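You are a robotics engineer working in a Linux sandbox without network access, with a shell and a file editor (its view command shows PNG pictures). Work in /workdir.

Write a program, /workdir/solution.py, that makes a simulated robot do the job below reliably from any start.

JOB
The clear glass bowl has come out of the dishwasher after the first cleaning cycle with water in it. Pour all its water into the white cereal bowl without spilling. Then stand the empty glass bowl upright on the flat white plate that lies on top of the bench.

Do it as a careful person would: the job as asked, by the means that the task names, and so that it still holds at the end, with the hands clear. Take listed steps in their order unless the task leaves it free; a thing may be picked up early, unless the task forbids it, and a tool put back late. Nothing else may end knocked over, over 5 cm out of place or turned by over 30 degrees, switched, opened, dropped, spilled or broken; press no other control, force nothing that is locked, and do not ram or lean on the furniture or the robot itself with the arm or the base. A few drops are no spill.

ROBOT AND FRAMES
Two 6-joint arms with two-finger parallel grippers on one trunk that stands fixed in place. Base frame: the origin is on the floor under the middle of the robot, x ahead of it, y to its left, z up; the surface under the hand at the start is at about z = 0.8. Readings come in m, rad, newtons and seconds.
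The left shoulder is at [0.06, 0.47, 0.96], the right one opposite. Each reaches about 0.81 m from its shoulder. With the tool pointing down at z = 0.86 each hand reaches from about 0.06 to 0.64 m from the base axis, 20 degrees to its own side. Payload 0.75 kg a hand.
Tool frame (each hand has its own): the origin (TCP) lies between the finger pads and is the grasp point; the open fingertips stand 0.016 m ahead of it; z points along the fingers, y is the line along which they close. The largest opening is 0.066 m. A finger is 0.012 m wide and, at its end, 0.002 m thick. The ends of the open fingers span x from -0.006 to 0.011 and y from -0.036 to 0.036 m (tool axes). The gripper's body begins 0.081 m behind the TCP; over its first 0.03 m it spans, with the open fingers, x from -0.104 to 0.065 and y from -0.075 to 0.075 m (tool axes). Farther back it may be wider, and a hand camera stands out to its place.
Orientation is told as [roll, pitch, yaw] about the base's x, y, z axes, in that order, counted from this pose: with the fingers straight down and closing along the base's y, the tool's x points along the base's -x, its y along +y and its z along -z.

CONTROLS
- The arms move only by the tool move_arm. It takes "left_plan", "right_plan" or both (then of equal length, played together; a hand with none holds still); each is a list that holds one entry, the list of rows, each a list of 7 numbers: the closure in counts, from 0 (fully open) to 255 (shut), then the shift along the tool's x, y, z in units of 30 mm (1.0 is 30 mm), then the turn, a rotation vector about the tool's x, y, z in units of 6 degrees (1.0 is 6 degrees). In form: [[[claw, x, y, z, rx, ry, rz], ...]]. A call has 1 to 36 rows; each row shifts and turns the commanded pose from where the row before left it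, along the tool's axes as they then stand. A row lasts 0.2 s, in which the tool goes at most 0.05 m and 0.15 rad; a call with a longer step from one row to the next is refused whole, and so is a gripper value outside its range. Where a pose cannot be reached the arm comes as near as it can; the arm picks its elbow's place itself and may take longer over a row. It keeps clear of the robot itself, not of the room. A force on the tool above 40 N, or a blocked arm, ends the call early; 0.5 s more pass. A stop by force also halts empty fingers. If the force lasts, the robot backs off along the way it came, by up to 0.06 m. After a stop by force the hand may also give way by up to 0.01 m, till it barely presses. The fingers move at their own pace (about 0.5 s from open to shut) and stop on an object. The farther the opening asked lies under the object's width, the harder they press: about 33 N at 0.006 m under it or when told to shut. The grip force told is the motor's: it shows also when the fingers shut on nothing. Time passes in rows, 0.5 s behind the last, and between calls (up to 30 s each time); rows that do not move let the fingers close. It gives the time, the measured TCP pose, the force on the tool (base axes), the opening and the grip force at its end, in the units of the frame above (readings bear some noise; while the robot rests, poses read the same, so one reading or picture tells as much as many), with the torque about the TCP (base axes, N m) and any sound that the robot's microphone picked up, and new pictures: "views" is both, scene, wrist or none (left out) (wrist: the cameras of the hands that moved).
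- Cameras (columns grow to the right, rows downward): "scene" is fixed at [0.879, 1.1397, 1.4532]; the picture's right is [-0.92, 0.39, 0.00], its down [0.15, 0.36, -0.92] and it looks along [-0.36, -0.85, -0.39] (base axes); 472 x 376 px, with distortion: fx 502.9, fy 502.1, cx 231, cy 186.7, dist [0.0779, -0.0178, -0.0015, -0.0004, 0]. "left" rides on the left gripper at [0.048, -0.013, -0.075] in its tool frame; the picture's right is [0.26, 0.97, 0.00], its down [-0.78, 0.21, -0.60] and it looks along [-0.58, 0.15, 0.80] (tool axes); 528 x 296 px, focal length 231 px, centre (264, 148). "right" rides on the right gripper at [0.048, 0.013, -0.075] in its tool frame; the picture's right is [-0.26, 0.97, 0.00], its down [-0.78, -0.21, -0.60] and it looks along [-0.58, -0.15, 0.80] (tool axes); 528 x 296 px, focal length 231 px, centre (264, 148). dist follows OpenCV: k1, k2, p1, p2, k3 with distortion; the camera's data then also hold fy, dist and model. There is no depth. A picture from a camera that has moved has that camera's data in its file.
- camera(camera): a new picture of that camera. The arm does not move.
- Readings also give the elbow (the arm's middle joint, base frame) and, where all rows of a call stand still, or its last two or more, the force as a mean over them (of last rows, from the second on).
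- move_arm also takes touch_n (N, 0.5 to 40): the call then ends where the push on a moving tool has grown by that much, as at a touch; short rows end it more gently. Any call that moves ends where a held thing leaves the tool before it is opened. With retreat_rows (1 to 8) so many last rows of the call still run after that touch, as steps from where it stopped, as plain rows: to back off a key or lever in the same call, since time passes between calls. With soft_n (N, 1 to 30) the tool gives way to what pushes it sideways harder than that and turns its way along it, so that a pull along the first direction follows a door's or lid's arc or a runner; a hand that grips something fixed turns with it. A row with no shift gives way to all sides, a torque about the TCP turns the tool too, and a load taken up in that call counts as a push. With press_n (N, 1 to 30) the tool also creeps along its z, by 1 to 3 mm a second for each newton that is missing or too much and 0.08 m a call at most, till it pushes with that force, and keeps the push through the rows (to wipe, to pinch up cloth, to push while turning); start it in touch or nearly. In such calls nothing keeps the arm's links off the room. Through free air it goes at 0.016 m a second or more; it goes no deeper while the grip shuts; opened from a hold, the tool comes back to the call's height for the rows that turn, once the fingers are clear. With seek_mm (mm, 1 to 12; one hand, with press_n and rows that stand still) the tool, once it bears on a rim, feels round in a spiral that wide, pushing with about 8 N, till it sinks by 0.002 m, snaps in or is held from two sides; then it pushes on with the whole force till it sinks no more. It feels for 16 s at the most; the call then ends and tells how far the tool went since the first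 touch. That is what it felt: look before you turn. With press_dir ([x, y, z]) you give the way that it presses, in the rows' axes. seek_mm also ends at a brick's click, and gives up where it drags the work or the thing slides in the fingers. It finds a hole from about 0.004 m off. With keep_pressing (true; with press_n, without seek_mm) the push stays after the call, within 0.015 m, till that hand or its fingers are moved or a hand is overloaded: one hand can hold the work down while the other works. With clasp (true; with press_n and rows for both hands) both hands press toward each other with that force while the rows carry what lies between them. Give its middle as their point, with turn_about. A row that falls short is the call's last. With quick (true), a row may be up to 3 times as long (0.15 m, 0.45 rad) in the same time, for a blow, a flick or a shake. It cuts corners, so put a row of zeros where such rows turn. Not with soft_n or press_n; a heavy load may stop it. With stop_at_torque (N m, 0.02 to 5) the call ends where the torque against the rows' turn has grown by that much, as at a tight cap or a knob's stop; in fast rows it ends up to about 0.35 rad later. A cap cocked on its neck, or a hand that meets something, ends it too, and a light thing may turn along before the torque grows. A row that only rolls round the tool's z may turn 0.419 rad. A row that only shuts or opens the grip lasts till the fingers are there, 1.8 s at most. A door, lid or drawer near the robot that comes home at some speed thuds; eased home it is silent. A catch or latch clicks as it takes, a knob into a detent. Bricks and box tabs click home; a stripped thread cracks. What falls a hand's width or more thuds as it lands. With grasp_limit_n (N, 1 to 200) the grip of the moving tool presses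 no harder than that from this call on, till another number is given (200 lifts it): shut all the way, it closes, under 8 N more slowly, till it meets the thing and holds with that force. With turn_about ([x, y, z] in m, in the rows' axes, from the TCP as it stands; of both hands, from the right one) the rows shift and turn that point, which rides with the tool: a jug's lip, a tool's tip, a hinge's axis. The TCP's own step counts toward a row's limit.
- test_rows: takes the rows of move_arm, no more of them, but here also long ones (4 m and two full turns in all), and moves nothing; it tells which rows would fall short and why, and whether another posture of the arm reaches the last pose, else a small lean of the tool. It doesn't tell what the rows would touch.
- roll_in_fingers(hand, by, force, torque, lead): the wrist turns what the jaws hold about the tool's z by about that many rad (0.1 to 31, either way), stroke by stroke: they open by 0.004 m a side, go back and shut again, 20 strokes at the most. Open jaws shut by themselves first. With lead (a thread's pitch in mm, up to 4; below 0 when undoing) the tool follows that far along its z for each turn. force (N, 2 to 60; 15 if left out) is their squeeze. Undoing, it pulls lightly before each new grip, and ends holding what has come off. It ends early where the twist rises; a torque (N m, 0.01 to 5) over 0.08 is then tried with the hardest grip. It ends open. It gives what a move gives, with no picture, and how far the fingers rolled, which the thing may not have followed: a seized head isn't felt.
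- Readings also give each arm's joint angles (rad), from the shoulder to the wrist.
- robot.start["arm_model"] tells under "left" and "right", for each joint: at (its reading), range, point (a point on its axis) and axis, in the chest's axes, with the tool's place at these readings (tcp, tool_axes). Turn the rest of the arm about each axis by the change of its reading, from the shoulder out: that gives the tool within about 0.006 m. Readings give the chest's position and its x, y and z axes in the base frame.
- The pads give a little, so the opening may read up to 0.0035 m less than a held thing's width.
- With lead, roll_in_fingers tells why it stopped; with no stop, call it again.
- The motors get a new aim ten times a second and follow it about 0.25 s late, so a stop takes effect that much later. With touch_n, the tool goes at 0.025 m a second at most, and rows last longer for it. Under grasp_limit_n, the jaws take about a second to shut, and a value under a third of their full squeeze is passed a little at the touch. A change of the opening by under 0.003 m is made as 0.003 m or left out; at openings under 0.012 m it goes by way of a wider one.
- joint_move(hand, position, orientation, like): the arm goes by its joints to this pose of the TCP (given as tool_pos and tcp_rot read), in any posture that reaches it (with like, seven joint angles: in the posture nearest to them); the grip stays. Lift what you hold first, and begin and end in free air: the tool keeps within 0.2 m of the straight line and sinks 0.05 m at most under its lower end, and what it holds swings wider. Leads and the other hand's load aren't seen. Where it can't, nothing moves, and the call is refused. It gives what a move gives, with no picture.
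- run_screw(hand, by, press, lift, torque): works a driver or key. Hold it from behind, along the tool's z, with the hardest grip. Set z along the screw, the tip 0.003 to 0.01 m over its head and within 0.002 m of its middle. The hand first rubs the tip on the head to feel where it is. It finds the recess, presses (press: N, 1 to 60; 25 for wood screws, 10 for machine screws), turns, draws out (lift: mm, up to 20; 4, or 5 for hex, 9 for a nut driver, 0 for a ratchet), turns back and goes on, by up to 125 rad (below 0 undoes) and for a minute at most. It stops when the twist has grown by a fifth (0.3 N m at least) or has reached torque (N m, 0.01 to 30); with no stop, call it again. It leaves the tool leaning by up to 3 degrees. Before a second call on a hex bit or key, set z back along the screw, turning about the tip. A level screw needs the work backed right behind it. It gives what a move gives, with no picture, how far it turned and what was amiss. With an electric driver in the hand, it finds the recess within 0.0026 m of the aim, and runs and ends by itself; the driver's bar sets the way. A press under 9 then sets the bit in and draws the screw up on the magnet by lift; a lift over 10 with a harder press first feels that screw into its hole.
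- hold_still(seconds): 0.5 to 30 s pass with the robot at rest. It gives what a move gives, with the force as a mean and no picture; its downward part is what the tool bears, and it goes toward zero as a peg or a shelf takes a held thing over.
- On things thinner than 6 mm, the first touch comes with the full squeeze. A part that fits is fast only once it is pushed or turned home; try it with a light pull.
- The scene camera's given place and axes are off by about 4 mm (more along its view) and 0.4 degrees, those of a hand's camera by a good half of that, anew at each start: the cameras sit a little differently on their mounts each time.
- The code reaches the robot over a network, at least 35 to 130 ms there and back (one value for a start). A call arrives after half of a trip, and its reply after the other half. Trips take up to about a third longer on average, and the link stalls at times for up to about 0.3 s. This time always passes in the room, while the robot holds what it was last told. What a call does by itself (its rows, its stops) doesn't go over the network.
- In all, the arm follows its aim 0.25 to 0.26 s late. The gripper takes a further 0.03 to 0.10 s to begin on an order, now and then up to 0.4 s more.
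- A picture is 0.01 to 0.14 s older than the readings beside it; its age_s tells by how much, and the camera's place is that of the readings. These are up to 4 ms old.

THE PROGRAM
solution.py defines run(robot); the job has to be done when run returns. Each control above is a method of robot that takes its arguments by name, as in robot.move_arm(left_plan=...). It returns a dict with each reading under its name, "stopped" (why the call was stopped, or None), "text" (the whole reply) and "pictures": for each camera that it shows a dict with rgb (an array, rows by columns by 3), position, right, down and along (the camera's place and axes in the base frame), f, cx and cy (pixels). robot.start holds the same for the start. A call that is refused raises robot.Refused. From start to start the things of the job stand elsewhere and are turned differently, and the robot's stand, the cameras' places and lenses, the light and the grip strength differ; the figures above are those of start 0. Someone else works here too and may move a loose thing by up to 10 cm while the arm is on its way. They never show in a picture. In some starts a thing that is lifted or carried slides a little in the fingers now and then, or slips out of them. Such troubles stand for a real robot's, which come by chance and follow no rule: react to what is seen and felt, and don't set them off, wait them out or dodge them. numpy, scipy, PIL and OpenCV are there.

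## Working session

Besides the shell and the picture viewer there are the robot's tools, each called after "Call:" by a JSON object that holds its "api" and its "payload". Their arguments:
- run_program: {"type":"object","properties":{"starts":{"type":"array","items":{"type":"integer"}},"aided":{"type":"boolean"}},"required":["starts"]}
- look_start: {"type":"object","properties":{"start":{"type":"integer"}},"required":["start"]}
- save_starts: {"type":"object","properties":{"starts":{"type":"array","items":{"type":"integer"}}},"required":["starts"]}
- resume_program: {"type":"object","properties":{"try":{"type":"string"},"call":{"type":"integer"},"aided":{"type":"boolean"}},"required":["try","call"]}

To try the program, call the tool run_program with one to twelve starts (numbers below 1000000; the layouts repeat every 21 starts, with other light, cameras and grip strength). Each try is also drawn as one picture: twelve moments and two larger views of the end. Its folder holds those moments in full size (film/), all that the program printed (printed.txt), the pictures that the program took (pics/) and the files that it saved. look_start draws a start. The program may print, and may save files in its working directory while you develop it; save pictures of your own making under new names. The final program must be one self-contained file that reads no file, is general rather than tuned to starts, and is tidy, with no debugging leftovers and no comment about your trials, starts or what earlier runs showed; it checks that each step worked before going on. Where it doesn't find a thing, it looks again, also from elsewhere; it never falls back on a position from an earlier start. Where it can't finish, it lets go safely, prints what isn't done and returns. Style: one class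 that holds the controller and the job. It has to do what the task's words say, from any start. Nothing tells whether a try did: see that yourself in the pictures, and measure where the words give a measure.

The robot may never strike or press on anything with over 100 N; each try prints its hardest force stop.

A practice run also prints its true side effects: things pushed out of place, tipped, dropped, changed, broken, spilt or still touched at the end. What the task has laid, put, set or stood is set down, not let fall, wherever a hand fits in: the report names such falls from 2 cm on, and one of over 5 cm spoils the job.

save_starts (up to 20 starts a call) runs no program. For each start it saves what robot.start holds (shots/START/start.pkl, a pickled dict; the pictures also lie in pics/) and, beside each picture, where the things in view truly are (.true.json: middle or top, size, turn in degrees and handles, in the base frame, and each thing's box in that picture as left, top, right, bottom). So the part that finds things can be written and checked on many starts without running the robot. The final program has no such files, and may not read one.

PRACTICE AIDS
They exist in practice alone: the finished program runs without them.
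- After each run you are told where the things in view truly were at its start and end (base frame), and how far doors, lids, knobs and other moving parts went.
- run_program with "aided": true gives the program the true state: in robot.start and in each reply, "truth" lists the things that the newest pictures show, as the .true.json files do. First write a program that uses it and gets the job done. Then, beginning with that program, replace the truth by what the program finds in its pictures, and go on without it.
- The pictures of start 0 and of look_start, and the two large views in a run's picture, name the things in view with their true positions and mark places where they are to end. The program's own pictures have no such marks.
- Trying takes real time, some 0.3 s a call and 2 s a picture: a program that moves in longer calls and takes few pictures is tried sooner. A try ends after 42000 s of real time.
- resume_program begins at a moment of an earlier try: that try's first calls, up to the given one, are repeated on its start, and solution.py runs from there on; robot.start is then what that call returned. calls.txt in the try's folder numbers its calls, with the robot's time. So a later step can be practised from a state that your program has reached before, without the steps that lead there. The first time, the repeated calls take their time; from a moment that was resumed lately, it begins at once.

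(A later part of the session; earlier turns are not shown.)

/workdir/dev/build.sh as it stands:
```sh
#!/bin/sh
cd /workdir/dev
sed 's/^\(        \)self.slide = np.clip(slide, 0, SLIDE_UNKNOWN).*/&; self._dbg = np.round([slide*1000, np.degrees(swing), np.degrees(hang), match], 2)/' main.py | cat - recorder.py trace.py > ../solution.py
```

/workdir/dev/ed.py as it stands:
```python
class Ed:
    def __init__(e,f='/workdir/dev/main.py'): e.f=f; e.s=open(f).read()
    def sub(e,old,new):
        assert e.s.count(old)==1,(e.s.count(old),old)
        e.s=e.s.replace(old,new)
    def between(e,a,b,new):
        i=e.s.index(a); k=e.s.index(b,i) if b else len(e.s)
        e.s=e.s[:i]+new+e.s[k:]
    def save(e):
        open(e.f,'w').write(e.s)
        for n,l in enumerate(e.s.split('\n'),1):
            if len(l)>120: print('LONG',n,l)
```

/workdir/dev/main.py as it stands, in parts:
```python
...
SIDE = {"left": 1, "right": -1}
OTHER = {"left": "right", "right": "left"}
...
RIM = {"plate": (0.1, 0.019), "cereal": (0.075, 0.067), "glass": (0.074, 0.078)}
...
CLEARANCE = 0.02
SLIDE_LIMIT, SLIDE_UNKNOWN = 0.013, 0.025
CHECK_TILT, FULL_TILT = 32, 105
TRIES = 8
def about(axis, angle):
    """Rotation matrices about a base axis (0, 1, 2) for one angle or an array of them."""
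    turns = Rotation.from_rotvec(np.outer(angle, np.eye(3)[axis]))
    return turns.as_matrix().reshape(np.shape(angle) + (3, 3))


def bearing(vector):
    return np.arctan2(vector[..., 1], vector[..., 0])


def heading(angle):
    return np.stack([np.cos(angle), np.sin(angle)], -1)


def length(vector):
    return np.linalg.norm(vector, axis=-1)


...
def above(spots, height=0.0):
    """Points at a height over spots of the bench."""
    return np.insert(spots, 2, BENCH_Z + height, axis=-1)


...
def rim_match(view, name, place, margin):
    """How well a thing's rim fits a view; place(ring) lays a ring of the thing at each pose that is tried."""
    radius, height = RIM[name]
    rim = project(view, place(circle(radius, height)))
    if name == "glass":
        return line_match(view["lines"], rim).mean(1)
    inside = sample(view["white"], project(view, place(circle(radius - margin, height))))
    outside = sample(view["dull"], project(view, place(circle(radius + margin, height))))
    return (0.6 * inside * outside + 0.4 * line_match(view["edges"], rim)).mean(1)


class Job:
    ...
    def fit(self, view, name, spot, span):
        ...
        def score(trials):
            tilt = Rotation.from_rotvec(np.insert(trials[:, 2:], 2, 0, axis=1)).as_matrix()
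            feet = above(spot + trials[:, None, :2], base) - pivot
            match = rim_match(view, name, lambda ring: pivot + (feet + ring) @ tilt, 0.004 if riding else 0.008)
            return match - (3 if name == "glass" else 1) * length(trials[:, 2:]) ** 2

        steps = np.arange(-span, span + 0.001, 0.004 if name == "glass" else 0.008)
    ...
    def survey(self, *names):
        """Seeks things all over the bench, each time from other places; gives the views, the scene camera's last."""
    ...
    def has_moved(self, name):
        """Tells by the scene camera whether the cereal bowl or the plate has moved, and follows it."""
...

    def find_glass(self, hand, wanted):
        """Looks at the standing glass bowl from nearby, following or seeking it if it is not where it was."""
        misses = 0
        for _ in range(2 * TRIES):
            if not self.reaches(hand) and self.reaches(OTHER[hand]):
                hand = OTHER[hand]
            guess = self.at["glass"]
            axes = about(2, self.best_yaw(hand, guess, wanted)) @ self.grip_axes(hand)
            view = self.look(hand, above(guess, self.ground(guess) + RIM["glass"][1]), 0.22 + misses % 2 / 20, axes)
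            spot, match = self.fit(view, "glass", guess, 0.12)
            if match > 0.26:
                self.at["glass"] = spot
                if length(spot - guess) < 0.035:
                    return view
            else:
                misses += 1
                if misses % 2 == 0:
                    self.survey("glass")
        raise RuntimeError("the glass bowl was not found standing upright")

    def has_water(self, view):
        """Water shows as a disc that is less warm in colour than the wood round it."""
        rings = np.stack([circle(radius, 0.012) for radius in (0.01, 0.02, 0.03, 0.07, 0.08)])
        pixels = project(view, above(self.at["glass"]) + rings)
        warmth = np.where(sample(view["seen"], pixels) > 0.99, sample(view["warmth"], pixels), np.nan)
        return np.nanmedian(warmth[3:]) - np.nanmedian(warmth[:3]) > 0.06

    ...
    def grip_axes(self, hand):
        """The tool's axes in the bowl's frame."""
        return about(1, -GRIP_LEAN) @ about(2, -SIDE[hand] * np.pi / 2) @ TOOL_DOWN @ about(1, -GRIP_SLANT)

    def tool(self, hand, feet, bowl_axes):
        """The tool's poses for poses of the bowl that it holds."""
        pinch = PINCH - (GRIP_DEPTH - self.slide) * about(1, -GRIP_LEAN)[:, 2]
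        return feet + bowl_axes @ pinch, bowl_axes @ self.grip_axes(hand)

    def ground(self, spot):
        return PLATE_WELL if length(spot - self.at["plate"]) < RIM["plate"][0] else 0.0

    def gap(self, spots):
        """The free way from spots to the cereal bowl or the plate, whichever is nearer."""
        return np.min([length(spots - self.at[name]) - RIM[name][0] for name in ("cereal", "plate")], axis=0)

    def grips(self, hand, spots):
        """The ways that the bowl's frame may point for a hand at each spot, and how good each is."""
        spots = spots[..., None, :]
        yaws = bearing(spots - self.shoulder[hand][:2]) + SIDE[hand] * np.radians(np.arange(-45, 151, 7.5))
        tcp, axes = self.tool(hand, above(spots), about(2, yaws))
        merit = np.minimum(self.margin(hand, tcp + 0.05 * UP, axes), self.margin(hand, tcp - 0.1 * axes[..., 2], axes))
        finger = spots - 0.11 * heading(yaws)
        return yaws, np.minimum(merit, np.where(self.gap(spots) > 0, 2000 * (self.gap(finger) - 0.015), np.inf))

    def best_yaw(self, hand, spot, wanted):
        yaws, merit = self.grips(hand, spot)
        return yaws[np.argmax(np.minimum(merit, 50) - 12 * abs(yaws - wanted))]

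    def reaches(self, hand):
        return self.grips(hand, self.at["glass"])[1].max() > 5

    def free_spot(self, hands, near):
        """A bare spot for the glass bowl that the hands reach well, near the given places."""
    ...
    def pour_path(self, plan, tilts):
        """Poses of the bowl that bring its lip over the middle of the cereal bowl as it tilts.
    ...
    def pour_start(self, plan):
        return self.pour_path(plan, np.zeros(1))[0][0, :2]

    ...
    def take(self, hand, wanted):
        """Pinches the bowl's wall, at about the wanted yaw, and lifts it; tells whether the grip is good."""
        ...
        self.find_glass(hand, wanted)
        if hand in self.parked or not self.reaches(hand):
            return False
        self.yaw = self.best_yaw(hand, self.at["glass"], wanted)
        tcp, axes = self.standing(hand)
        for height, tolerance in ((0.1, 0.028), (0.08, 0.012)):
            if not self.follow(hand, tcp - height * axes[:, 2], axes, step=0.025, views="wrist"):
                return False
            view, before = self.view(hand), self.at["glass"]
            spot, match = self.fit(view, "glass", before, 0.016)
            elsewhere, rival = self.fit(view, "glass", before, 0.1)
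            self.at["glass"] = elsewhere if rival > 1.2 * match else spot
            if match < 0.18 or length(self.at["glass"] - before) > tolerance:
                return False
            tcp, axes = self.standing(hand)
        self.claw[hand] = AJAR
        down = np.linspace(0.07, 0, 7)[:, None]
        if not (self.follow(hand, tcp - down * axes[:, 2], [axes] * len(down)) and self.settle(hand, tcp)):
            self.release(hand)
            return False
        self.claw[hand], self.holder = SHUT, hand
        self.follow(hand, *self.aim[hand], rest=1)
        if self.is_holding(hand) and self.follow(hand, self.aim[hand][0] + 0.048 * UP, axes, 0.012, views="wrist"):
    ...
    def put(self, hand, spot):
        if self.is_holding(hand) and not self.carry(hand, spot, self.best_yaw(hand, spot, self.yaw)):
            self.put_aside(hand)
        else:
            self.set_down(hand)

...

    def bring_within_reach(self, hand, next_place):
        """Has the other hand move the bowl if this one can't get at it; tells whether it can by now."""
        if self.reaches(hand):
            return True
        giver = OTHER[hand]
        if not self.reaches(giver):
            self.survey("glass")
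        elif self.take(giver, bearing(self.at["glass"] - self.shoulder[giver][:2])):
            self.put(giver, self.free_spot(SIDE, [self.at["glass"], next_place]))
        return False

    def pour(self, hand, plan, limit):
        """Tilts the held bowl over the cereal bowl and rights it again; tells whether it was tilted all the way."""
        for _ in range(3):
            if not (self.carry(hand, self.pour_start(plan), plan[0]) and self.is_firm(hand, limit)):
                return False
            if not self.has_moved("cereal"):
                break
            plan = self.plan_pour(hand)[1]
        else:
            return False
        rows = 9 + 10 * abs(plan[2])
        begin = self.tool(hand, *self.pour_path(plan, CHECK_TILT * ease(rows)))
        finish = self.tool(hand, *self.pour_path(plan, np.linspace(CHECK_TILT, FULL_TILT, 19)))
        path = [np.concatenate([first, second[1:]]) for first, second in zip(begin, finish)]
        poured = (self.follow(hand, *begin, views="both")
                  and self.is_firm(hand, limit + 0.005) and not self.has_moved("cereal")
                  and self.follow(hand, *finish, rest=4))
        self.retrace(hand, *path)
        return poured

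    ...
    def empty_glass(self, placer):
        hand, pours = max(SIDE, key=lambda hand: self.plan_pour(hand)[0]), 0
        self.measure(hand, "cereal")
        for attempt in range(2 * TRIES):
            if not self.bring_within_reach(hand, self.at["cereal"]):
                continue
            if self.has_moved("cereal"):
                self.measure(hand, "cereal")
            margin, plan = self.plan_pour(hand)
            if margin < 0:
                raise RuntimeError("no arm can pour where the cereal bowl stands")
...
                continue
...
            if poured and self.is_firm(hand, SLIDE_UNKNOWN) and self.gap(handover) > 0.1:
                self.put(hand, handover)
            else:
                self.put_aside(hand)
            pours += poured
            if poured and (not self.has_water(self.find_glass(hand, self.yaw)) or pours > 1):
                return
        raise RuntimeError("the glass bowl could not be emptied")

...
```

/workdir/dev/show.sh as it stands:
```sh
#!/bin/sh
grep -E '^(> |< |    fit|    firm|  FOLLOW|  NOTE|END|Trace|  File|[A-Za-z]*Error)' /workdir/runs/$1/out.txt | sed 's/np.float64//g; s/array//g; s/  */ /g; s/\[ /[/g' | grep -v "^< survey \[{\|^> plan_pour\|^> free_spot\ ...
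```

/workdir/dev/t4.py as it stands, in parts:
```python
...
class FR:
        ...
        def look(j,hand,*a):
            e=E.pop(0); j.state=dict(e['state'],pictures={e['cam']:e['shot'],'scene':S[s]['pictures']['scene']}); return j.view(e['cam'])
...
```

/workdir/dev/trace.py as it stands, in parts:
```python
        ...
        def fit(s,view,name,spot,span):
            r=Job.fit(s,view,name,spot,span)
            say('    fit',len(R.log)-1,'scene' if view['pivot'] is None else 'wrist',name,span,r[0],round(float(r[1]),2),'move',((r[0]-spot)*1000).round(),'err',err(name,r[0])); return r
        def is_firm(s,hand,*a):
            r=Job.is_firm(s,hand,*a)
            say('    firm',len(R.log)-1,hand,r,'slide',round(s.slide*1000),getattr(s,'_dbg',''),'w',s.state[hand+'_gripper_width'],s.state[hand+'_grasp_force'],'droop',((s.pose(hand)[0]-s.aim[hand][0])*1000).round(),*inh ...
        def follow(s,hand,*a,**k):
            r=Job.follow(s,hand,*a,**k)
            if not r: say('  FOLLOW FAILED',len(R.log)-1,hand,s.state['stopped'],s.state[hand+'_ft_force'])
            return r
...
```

```bash
cd /workdir/dev; python3 - <<'EOF'
from ed import Ed
e=Ed()
e.sub('''SLIDE_LIMIT, SLIDE_UNKNOWN = 0.013, 0.025
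CHECK_TILT, FULL_TILT = 32, 105''','''SLIDE_LIMIT, SLIDE_UNKNOWN = 0.019, 0.028
CHECK_TILT, DRY_TILT, FULL_TILT = 32, 90, 105''')
e.sub('''        finish = self.tool(hand, *self.pour_path(plan, np.linspace(CHECK_TILT, FULL_TILT, 19)))
''','''        slowly = np.concatenate([np.linspace(CHECK_TILT, DRY_TILT, 36), np.linspace(DRY_TILT, FULL_TILT, 5)[1:]])
        finish = self.tool(hand, *self.pour_path(plan, slowly))
''')
e.sub('''        path = [np.concatenate([first, second[1:]]) for first, second in zip(begin, finish)]''','''        path = [np.concatenate([first, second[3::3]]) for first, second in zip(begin, finish)]''')
e.sub('''self.follow(hand, *finish, rest=4))''','''self.follow(hand, *finish, rest=3))''')
e.sub('''        finger = spots - 0.11 * heading(yaws)
        return yaws, np.minimum(merit, np.where(self.gap(spots) > 0, 2000 * (self.gap(finger) - 0.015), np.inf))
''','''        knuckle = (tcp + axes @ [0, -0.06 * SIDE[hand], -0.07])[..., :2]
        return yaws, np.minimum(merit, 2000 * (length(knuckle - self.at["cereal"]) - RIM["cereal"][0] - 0.025))
''')
e.sub('''            return match - (3 if name == "glass" else 1) * length(trials[:, 2:]) ** 2
''','''            if name == "glass":
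                match -= 2 * length(trials[:, 2:]) ** 2 + (length(spot + trials[:, :2] - self.at["cereal"]) < 0.125)
            return match - length(trials[:, 2:]) ** 2
''')
e.between('    def find_glass(','    def has_water(','''    def find_glass(self, hand, wanted):
        """Looks at the standing glass bowl from nearby, following or seeking it if it is not where it was."""
        for attempt in range(TRIES):
            if not self.reaches(hand) and self.reaches(OTHER[hand]):
                hand = OTHER[hand]
            guess = self.at["glass"]
            axes = about(2, self.best_yaw(hand, guess, wanted)) @ self.grip_axes(hand)
            view = self.look(hand, above(guess, self.ground(guess) + RIM["glass"][1]), 0.22 + attempt % 2 / 25, axes)
            spot, match = self.fit(view, "glass", guess, 0.12)
            if match > (0.26 if length(spot - guess) < 0.06 else 0.38):
                self.at["glass"] = spot
                if length(spot - guess) < 0.035:
                    return view
            elif attempt > 0:
                self.survey("glass")
        raise RuntimeError("the glass bowl was not found standing upright")

''')
e.sub('''            view, before = self.view(hand), self.at["glass"]
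            spot, match = self.fit(view, "glass", before, 0.016)
            elsewhere, rival = self.fit(view, "glass", before, 0.1)
            self.at["glass"] = elsewhere if rival > 1.2 * match else spot
            if match < 0.18 or length(self.at["glass"] - before) > tolerance:
                return False
''','''            view = self.view(hand)
            spot, match = self.fit(view, "glass", self.at["glass"], 0.016)
            elsewhere, rival = self.fit(view, "glass", self.at["glass"], 0.1)
            if (match < 0.2 or length(spot - self.at["glass"]) > tolerance
                    or rival > 1.2 * match and length(elsewhere - spot) > 0.015):
                return False
            self.at["glass"] = spot
''')
e.between('    def bring_within_reach','    def pour(','''    def bring_within_reach(self, hand, next_place):
        """Has the other hand move the bowl if this one can't get at it; tells whether it could already."""
        if self.reaches(hand):
            return True
        giver = OTHER[hand]
        if not self.reaches(giver):
            self.survey("glass")
            return False
        spot = self.free_spot(SIDE, [self.at["glass"], next_place, next_place])
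        if self.take(giver, self.best_yaw(giver, spot, bearing(spot - self.shoulder[giver][:2]))):
            self.put(giver, spot)
        return False

''')
e.sub('''            if not self.bring_within_reach(hand, self.at["cereal"]):
                continue
''','')
e.sub('''            handover = self.free_spot({hand, placer}, [self.pour_start(plan), self.at["plate"]])
            if not self.take(hand, plan[0]):
                continue
''','''            handover = self.free_spot({hand, placer}, [self.pour_start(plan), self.at["plate"]])
            if not (self.bring_within_reach(hand, self.pour_start(plan)) and self.take(hand, plan[0])):
                continue
''')
e.sub('''poured = self.pour(hand, plan, SLIDE_LIMIT + 0.001 * attempt)''','''poured = self.pour(hand, plan)''')
e.sub('''        for attempt in range(2 * TRIES):
            if self.has_moved("cereal"):''','''        for _ in range(2 * TRIES):
            if self.has_moved("cereal"):''')
e.sub('def pour(self, hand, plan, limit):','def pour(self, hand, plan):')
e.sub('self.is_firm(hand, limit)):','self.is_firm(hand)):')
e.sub('self.is_firm(hand, limit + 0.005)','self.is_firm(hand, SLIDE_LIMIT + 0.004)')
e.save()
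EOF
./build.sh; python3 t4.py | sed 's/\[array.*pour/pour/; s/np.float64//g; s/\] \[1\.[0-9].*//' | cut -c1-100
```

```text
0 pour 64 [59. 59.  0.] h [0.44  0.005] [(86.0), (88.0)] reach 96.0 [2.05 0.06 0.05] 0.2900000000000
1 pour 46 [14. 44. 75.] h [ 0.395 -0.1  ] [(53.0), (99.0)] reach 74.0 [1.84 0.05 0.03] 0.27500000000
2 pour 62 [86. 86.  0.] h [0.35  0.095] [(100.0), (77.0)] reach 108.0 [1.81 0.05 0.03] 0.23000000000
3 pour 67 [69. 69.  0.] h [0.425 0.05 ] [(87.0), (77.0)] reach 88.0 [1.78 0.05 0.04] 0.2850000000000
4 pour 51 [16. 46. 45.] h [ 0.335 -0.115] [(67.0), (105.0)] reach 87.0 [1.77 0.05 0.03] 0.2250000000
5 pour 64 [68. 68.  0.] h [ 0.35 -0.01] [(88.0), (93.0)] reach 79.0 [1.76 0.05 0.03] 0.2250000000000
6 pour 52 [15. 45. 60.] h [ 0.44  -0.055] [(66.0), (88.0)] reach 81.0 [1.75 0.05 0.04] 0.32500000000
7 pour 52 [66. 81.  0.] h [0.455 0.035] [(83.0), (72.0)] reach 77.0 [1.84 0.05 0.04] 0.3350000000000
8 pour 80 [70. 70.  0.] h [ 0.41 -0.04] [(83.0), (86.0)] reach 87.0 [1.71 0.05 0.04] 0.2700000000000
9 pour 64 [47. 47.  0.] h [0.35 0.02] [(92.0), (85.0)] reach 82.0 [1.72 0.05 0.04] 0.230000000000000
10 pour 50 [25. 55. 45.] h [ 0.365 -0.115] [(54.0), (105.0)] reach 67.0 [1.75 0.05 0.03] 0.235000000
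11 pour 51 [47. 62.  0.] h [ 0.41 -0.01] [(84.0), (82.0)] reach 34.0 [1.73 0.05 0.04] 0.295000000000
12 pour 56 [24. 39. 30.] h [ 0.35  -0.085] [(78.0), (102.0)] reach 79.0 [1.77 0.05 0.03] 0.230000000
13 pour 55 [67. 67.  0.] h [0.395 0.095] [(95.0), (57.0)] reach 87.0 [1.74 0.05 0.04] 0.275000000000
14 pour 87 [78. 78.  0.] h [0.44  0.065] [(86.0), (57.0)] reach 93.0 [1.73 0.05 0.04] 0.320000000000
16 pour 58 [40. 55. 30.] h [0.41  0.035] [(87.0), (82.0)] reach 83.0 [1.67 0.05 0.03] 0.285000000000
18 pour 60 [19. 49. 75.] h [ 0.41  -0.085] [(57.0), (98.0)] reach 77.0 [1.72 0.05 0.04] 0.2800000000
20 pour 35 [-9. 21. 75.] h [ 0.365 -0.145] [(24.0), (83.0)] reach -35.0 [1.63 0.05 0.02] 0.250000000
```

Call:
{"api": "run_program", "payload": {"starts": [20,5,7,9,11,14], "aided": true}}

```text
start 20: the program ran to its end; ended at 135 s after 56 calls; force stops 0; side effects: none; picture: runs/024_start20/film.png
truly, at the start (base frame, m): glass bowl middle [0.43, -0.177, 0.84], turned -90.0 degrees; used cereal bowl middle [0.316, 0.045, 0.834], turned -105.0 degrees; side plate middle [0.462, -0.384, 0.81], turned -4.0 degrees; measuring cup middle [0.574, 0.457, 0.828], turned -125.0 degrees; used mug middle [0.35, -0.568, 0.847], turned -90.0 degrees
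truly, at the end (base frame, m): glass bowl middle [0.469, -0.404, 0.846], turned 144.0 degrees; used cereal bowl middle [0.316, 0.045, 0.834], turned -105.0 degrees; side plate middle [0.462, -0.384, 0.81], turned -4.0 degrees; used mug middle [0.35, -0.568, 0.847], turned -90.0 degrees
truly, parts that move: kitchen scale tare button slides from 0 (shut) to 2 (open) mm: -0 at the start, -0 to -0 on the way, -0 at the end

start 5: the program ran to its end; ended at 116 s after 55 calls; force stops 0; side effects: none; picture: runs/024_start5/film.png
truly, at the start (base frame, m): glass bowl middle [0.467, -0.023, 0.84], turned 180.0 degrees; used cereal bowl middle [0.373, 0.294, 0.834], turned -143.0 degrees; side plate middle [0.427, -0.266, 0.81], turned 19.0 degrees
truly, at the end (base frame, m): glass bowl middle [0.488, -0.255, 0.853], turned 23.0 degrees; used cereal bowl middle [0.373, 0.294, 0.834], turned -143.0 degrees; side plate middle [0.427, -0.266, 0.81], turned 19.0 degrees; used mug middle [0.35, -0.518, 0.847], turned -90.0 degrees
truly, parts that move: kitchen scale tare button slides from 0 (shut) to 2 (open) mm: -0 at the start, -0 to -0 on the way, -0 at the end; right bench drawer slides from 0 (shut) to 420 (open) mm: 0 at the start, 0 to 0 on the way, 0 at the end

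start 7: the program ran to its end; ended at 118 s after 64 calls; force stops 3, the hardest at 40 N; side effects: none; picture: runs/024_start7/film.png
truly, at the start (base frame, m): glass bowl middle [0.566, 0.076, 0.84], turned 95.0 degrees; used cereal bowl middle [0.444, 0.294, 0.834], turned -100.0 degrees; side plate middle [0.473, -0.204, 0.81], turned -81.0 degrees
truly, at the end (base frame, m): glass bowl middle [0.473, -0.204, 0.846], turned 45.0 degrees; used cereal bowl middle [0.444, 0.294, 0.834], turned -100.0 degrees; side plate middle [0.473, -0.204, 0.81], turned -81.0 degrees; used mug middle [0.45, -0.518, 0.847], turned -90.0 degrees
truly, parts that move: left bench drawer slides from 0 (shut) to 420 (open) mm: 0 at the start, 0 to 0 on the way, 0 at the end

start 9: the program ran to its end; ended at 90 s after 42 calls; force stops 0; side effects: none; picture: runs/024_start9/film.png
truly, at the start (base frame, m): glass bowl middle [0.43, 0.031, 0.84], turned -90.0 degrees; used cereal bowl middle [0.459, 0.235, 0.834], turned -136.0 degrees; side plate middle [0.405, -0.268, 0.81], turned -180.0 degrees; used mug middle [0.35, -0.468, 0.847], turned -90.0 degrees
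truly, at the end (base frame, m): glass bowl middle [0.406, -0.262, 0.846], turned 158.0 degrees; used cereal bowl middle [0.459, 0.235, 0.834], turned -137.0 degrees; side plate middle [0.405, -0.268, 0.81], turned -180.0 degrees; used mug middle [0.35, -0.468, 0.847], turned -90.0 degrees
truly, parts that move: left bench drawer slides from 0 (shut) to 420 (open) mm: 0 at the start, 0 to 0 on the way, 0 at the end; right bench drawer slides from 0 (shut) to 420 (open) mm: 0 at the start, 0 to 0 on the way, 0 at the end; kitchen scale tare button slides from 0 (shut) to 2 (open) mm: -0 at the start, -0 to -0 on the way, -0 at the end

start 11: the program ran to its end; ended at 112 s after 57 calls; force stops 3, the hardest at 40 N; side effects: none; picture: runs/024_start11/film.png
truly, at the start (base frame, m): glass bowl middle [0.579, 0.0, 0.84], turned -90.0 degrees; used cereal bowl middle [0.489, 0.191, 0.834], turned 2.0 degrees; side plate middle [0.527, -0.243, 0.81], turned 88.0 degrees; used mug middle [0.4, -0.468, 0.847], turned -90.0 degrees
truly, at the end (base frame, m): glass bowl middle [0.529, -0.244, 0.846], turned -147.0 degrees; used cereal bowl middle [0.489, 0.191, 0.834], turned 2.0 degrees; side plate middle [0.527, -0.243, 0.81], turned 88.0 degrees; used mug middle [0.4, -0.468, 0.847], turned -90.0 degrees
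truly, parts that move: kitchen scale tare button slides from 0 (shut) to 2 (open) mm: -0 at the start, -0 to -0 on the way, -0 at the end; right bench drawer slides from 0 (shut) to 420 (open) mm: 0 at the start, 0 to 0 on the way, 0 at the end

start 14: the program ran to its end; ended at 93 s after 43 calls; force stops 0; side effects: none; picture: runs/024_start14/film.png
truly, at the start (base frame, m): glass bowl middle [0.53, 0.134, 0.84], turned -90.0 degrees; used cereal bowl middle [0.443, 0.384, 0.834], turned -5.0 degrees; side plate middle [0.533, -0.148, 0.81], turned -9.0 degrees; used mug middle [0.45, -0.518, 0.847], turned -90.0 degrees
truly, at the end (base frame, m): glass bowl middle [0.529, -0.161, 0.846], turned 151.0 degrees; used cereal bowl middle [0.443, 0.384, 0.834], turned -5.0 degrees; side plate middle [0.533, -0.148, 0.81], turned -9.0 degrees; used mug middle [0.45, -0.518, 0.847], turned -90.0 degrees
truly, parts that move: left bench drawer slides from 0 (shut) to 420 (open) mm: 0 at the start, 0 to 0 on the way, 0 at the end; right bench drawer slides from 0 (shut) to 420 (open) mm: 0 at the start, 0 to 0 on the way, 0 at the end; kitchen scale tare button slides from 0 (shut) to 2 (open) mm: -0 at the start, -0 to -0 on the way, -0 at the end
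```

```bash
cd /workdir/dev; cat show.sh; ./show.sh 024_start5 200 150
```

```text
#!/bin/sh
grep -E '^(> |< |    fit|    firm|  FOLLOW|  NOTE|END|Trace|  File|[A-Za-z]*Error)' /workdir/runs/$1/out.txt | sed 's/np.float64//g; s/array//g; s/  */ /g; s/\[ /[/g' | grep -v "^< survey \[{\|^> plan_pour\|^> free_spot\|^> has_\|^< set_down\|^< carry True\|has_moved False" | cut -c1-${2:-170} | head -${3:-200}
> survey plate cereal glass t 0.0
 fit 7 scene plate 0.05 [0.42 -0.269] 0.71 move [-15. 1.] err [-7. -3.]
 fit 7 scene cereal 0.05 [0.364 0.29 ] 0.72 move [-11. 10.] err [-9. -4.]
< survey ('plate', ([0.435, -0.27 ]), ([8., -4.])) ('cereal', ([0.375, 0.28 ]), ([2., -14.])) ('glass', ([0.455, -0.01 ]), ([-12., 13.]))
< plan_pour (66, ([69., 69., 0.]))
< plan_pour (-220, ([-3., -33., 0.]))
> measure left cereal t 11.1
 fit 8 wrist cereal 0.12 [0.375 0.29 ] 0.91 move [-0. 10.] err [2. -4.]
 fit 9 scene cereal 0.04 [0.364 0.291] 0.72 move [-11. 1.] err [-9. -3.]
< measure ('plate', ([0.435, -0.27 ]), ([8., -4.])) ('cereal', ([0.369, 0.289]), ([-4., -5.])) ('glass', ([0.455, -0.01 ]), ([-12., 13.]))
 fit 9 scene cereal 0.11 [0.364 0.29 ] 0.72 move [-0. -0.] err [-9. -4.]
< plan_pour (73, ([70., 70., 0.]))
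< free_spot [0.35 -0.01]
> take left 1.216 t 14.2
 fit 10 wrist glass 0.12 [0.459 -0.023] 0.56 move [4. -13.] err [-8. 0.]
 fit 11 wrist glass 0.016 [0.46 -0.024] 0.43 move [2. -1.] err [-7. -1.]
 fit 11 wrist glass 0.1 [0.46 -0.024] 0.43 move [2. -1.] err [-7. -1.]
 fit 12 wrist glass 0.016 [0.464 -0.019] 0.36 move [4. 4.] err [-3. 4.]
 fit 12 wrist glass 0.1 [0.464 -0.019] 0.36 move [4. 4.] err [-3. 4.]
 firm 16 left True slide 8 [8.13 -7.09 1.99 0.63] w 0.0046 22.7 droop [-5. 5. -34.] ctr [0.468, -0.01, 0.851] tilt 0 tool [8. 65. 20.]
< take True
> pour left [1.216 1.216 0. ] t 25.7
> carry left [0.307 0.122] 1.216 t 25.7
 firm 17 left True slide 9 [8.6 -3.29 2.37 0.61] w 0.004 23.2 droop [1. 0. -18.] ctr [0.308, 0.126, 0.885] tilt 4 tool [6. 67. 18.]
 fit 17 scene cereal 0.11 [0.364 0.29 ] 0.66 move [-0. -0.] err [-9. -4.]
 firm 18 left True slide 6 [6.44 -2.73 7.12 0.63] w 0.004 23.1 droop [-0. -1. -13.] ctr [0.327, 0.187, 0.956] tilt 28 tool [7. 66. 19.]
 fit 18 scene cereal 0.11 [0.364 0.29 ] 0.52 move [0. -0.] err [-9. -4.]
< pour True
 firm 21 left True slide 12 [11.51 -0.87 3.88 0.58] w 0.0036 23.3 droop [0. 2. 2.] ctr [0.306, 0.13, 0.901] tilt 3 tool [8. 67. 23.]
> carry left [0.35 -0.01] 0.412 t 47.2
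> set_down left t 49.8
 fit 26 wrist glass 0.12 [0.348 -0.001] 0.49 move [-2. 9.] err [-9. 6.]
< has_water False
> measure right plate t 56.9
 fit 28 wrist plate 0.12 [0.433 -0.253] 0.9 move [-2. 17.] err [6. 13.]
 fit 29 scene plate 0.04 [0.419 -0.268] 0.68 move [-14. -15.] err [-8. -2.]
< measure ('plate', ([0.424, -0.258]), ([-3., 8.])) ('cereal', ([0.369, 0.289]), ([-4., -5.])) ('glass', ([0.348, -0.001]), ([-9., 6.]))
> take right 1.019 t 62.7
 fit 30 wrist glass 0.12 [0.359 0.003] 0.52 move [11. 4.] err [2. 10.]
 fit 31 wrist glass 0.016 [0.351 -0.003] 0.47 move [-9. -6.] err [-6. 4.]
 fit 31 wrist glass 0.1 [0.351 -0.004] 0.47 move [-9. -6.] err [-6. 3.]
 fit 32 wrist glass 0.016 [0.352 -0.003] 0.46 move [1. 1.] err [-5. 4.]
 fit 32 wrist glass 0.1 [0.351 -0.003] 0.46 move [1. 1.] err [-6. 4.]
 firm 36 right True slide 5 [5.32 -3.36 0. 0.55] w 0.0056 22.8 droop [-3. -5. -22.] ctr [0.357, -0.01, 0.859] tilt 2 tool [13. -59. 17.]
< take True
> carry right [0.424 -0.258] -0.782 t 76.4
 fit 37 scene plate 0.11 [0.418 -0.266] 0.56 move [-2. 2.] err [-9. -0.]
 firm 37 right True slide 15 [15.44 -0.43 -0.02 0.56] w 0.0058 23.2 droop [-4. 0. 0.] ctr [0.42, -0.276, 0.885] tilt 1 tool [21. -69. 32.]
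> set_down right t 81.4
 fit 41 wrist glass 0.12 [0.435 -0.264] 0.46 move [11. -6.] err [9. 9.]
 fit 41 wrist plate 0.11 [0.505 -0.24 ] 0.6 move [80. 18.] err [78. 26.]
 fit 42 scene plate 0.04 [0.446 -0.293] 0.25 move [-59. -53.] err [19. -27.]
> take right 0.502 t 88.3
 fit 43 wrist glass 0.12 [0.428 -0.271] 0.42 move [-8. -7.] err [2. 2.]
 fit 44 wrist glass 0.016 [0.427 -0.271] 0.28 move [-1. -1.] err [1. 2.]
 fit 44 wrist glass 0.1 [0.421 -0.27 ] 0.27 move [-7. 1.] err [-5. 3.]
 fit 45 wrist glass 0.016 [0.424 -0.269] 0.27 move [-3. 2.] err [-2. 4.]
 fit 45 wrist glass 0.1 [0.424 -0.269] 0.27 move [-3. 2.] err [-2. 4.]
 firm 49 right True slide 5 [5.17 -2.86 -0. 0.38] w 0.0056 23.0 droop [-6. -1. -15.] ctr [0.425, -0.279, 0.87] tilt 4 tool [15. -62. 21.]
< take True
> carry right [0.505 -0.24 ] -0.831 t 102.3
 fit 50 scene plate 0.11 [0.419 -0.263] 0.55 move [-27. 30.] err [-8. 3.]
 firm 50 right True slide 3 [2.84 -0.2 -0.02 0.52] w 0.0052 23.5 droop [-3. -2. -2.] ctr [0.497, -0.258, 0.887] tilt 4 tool [20. -68. 26.]
> set_down right t 106.1
 fit 54 wrist glass 0.12 [0.487 -0.248] 0.29 move [-18. -8.] err [-1. 7.]
 fit 54 wrist plate 0.11 [0.445 -0.242] 0.4 move [-60. -3.] err [18. 24.]
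END t 116.1 calls 56
```

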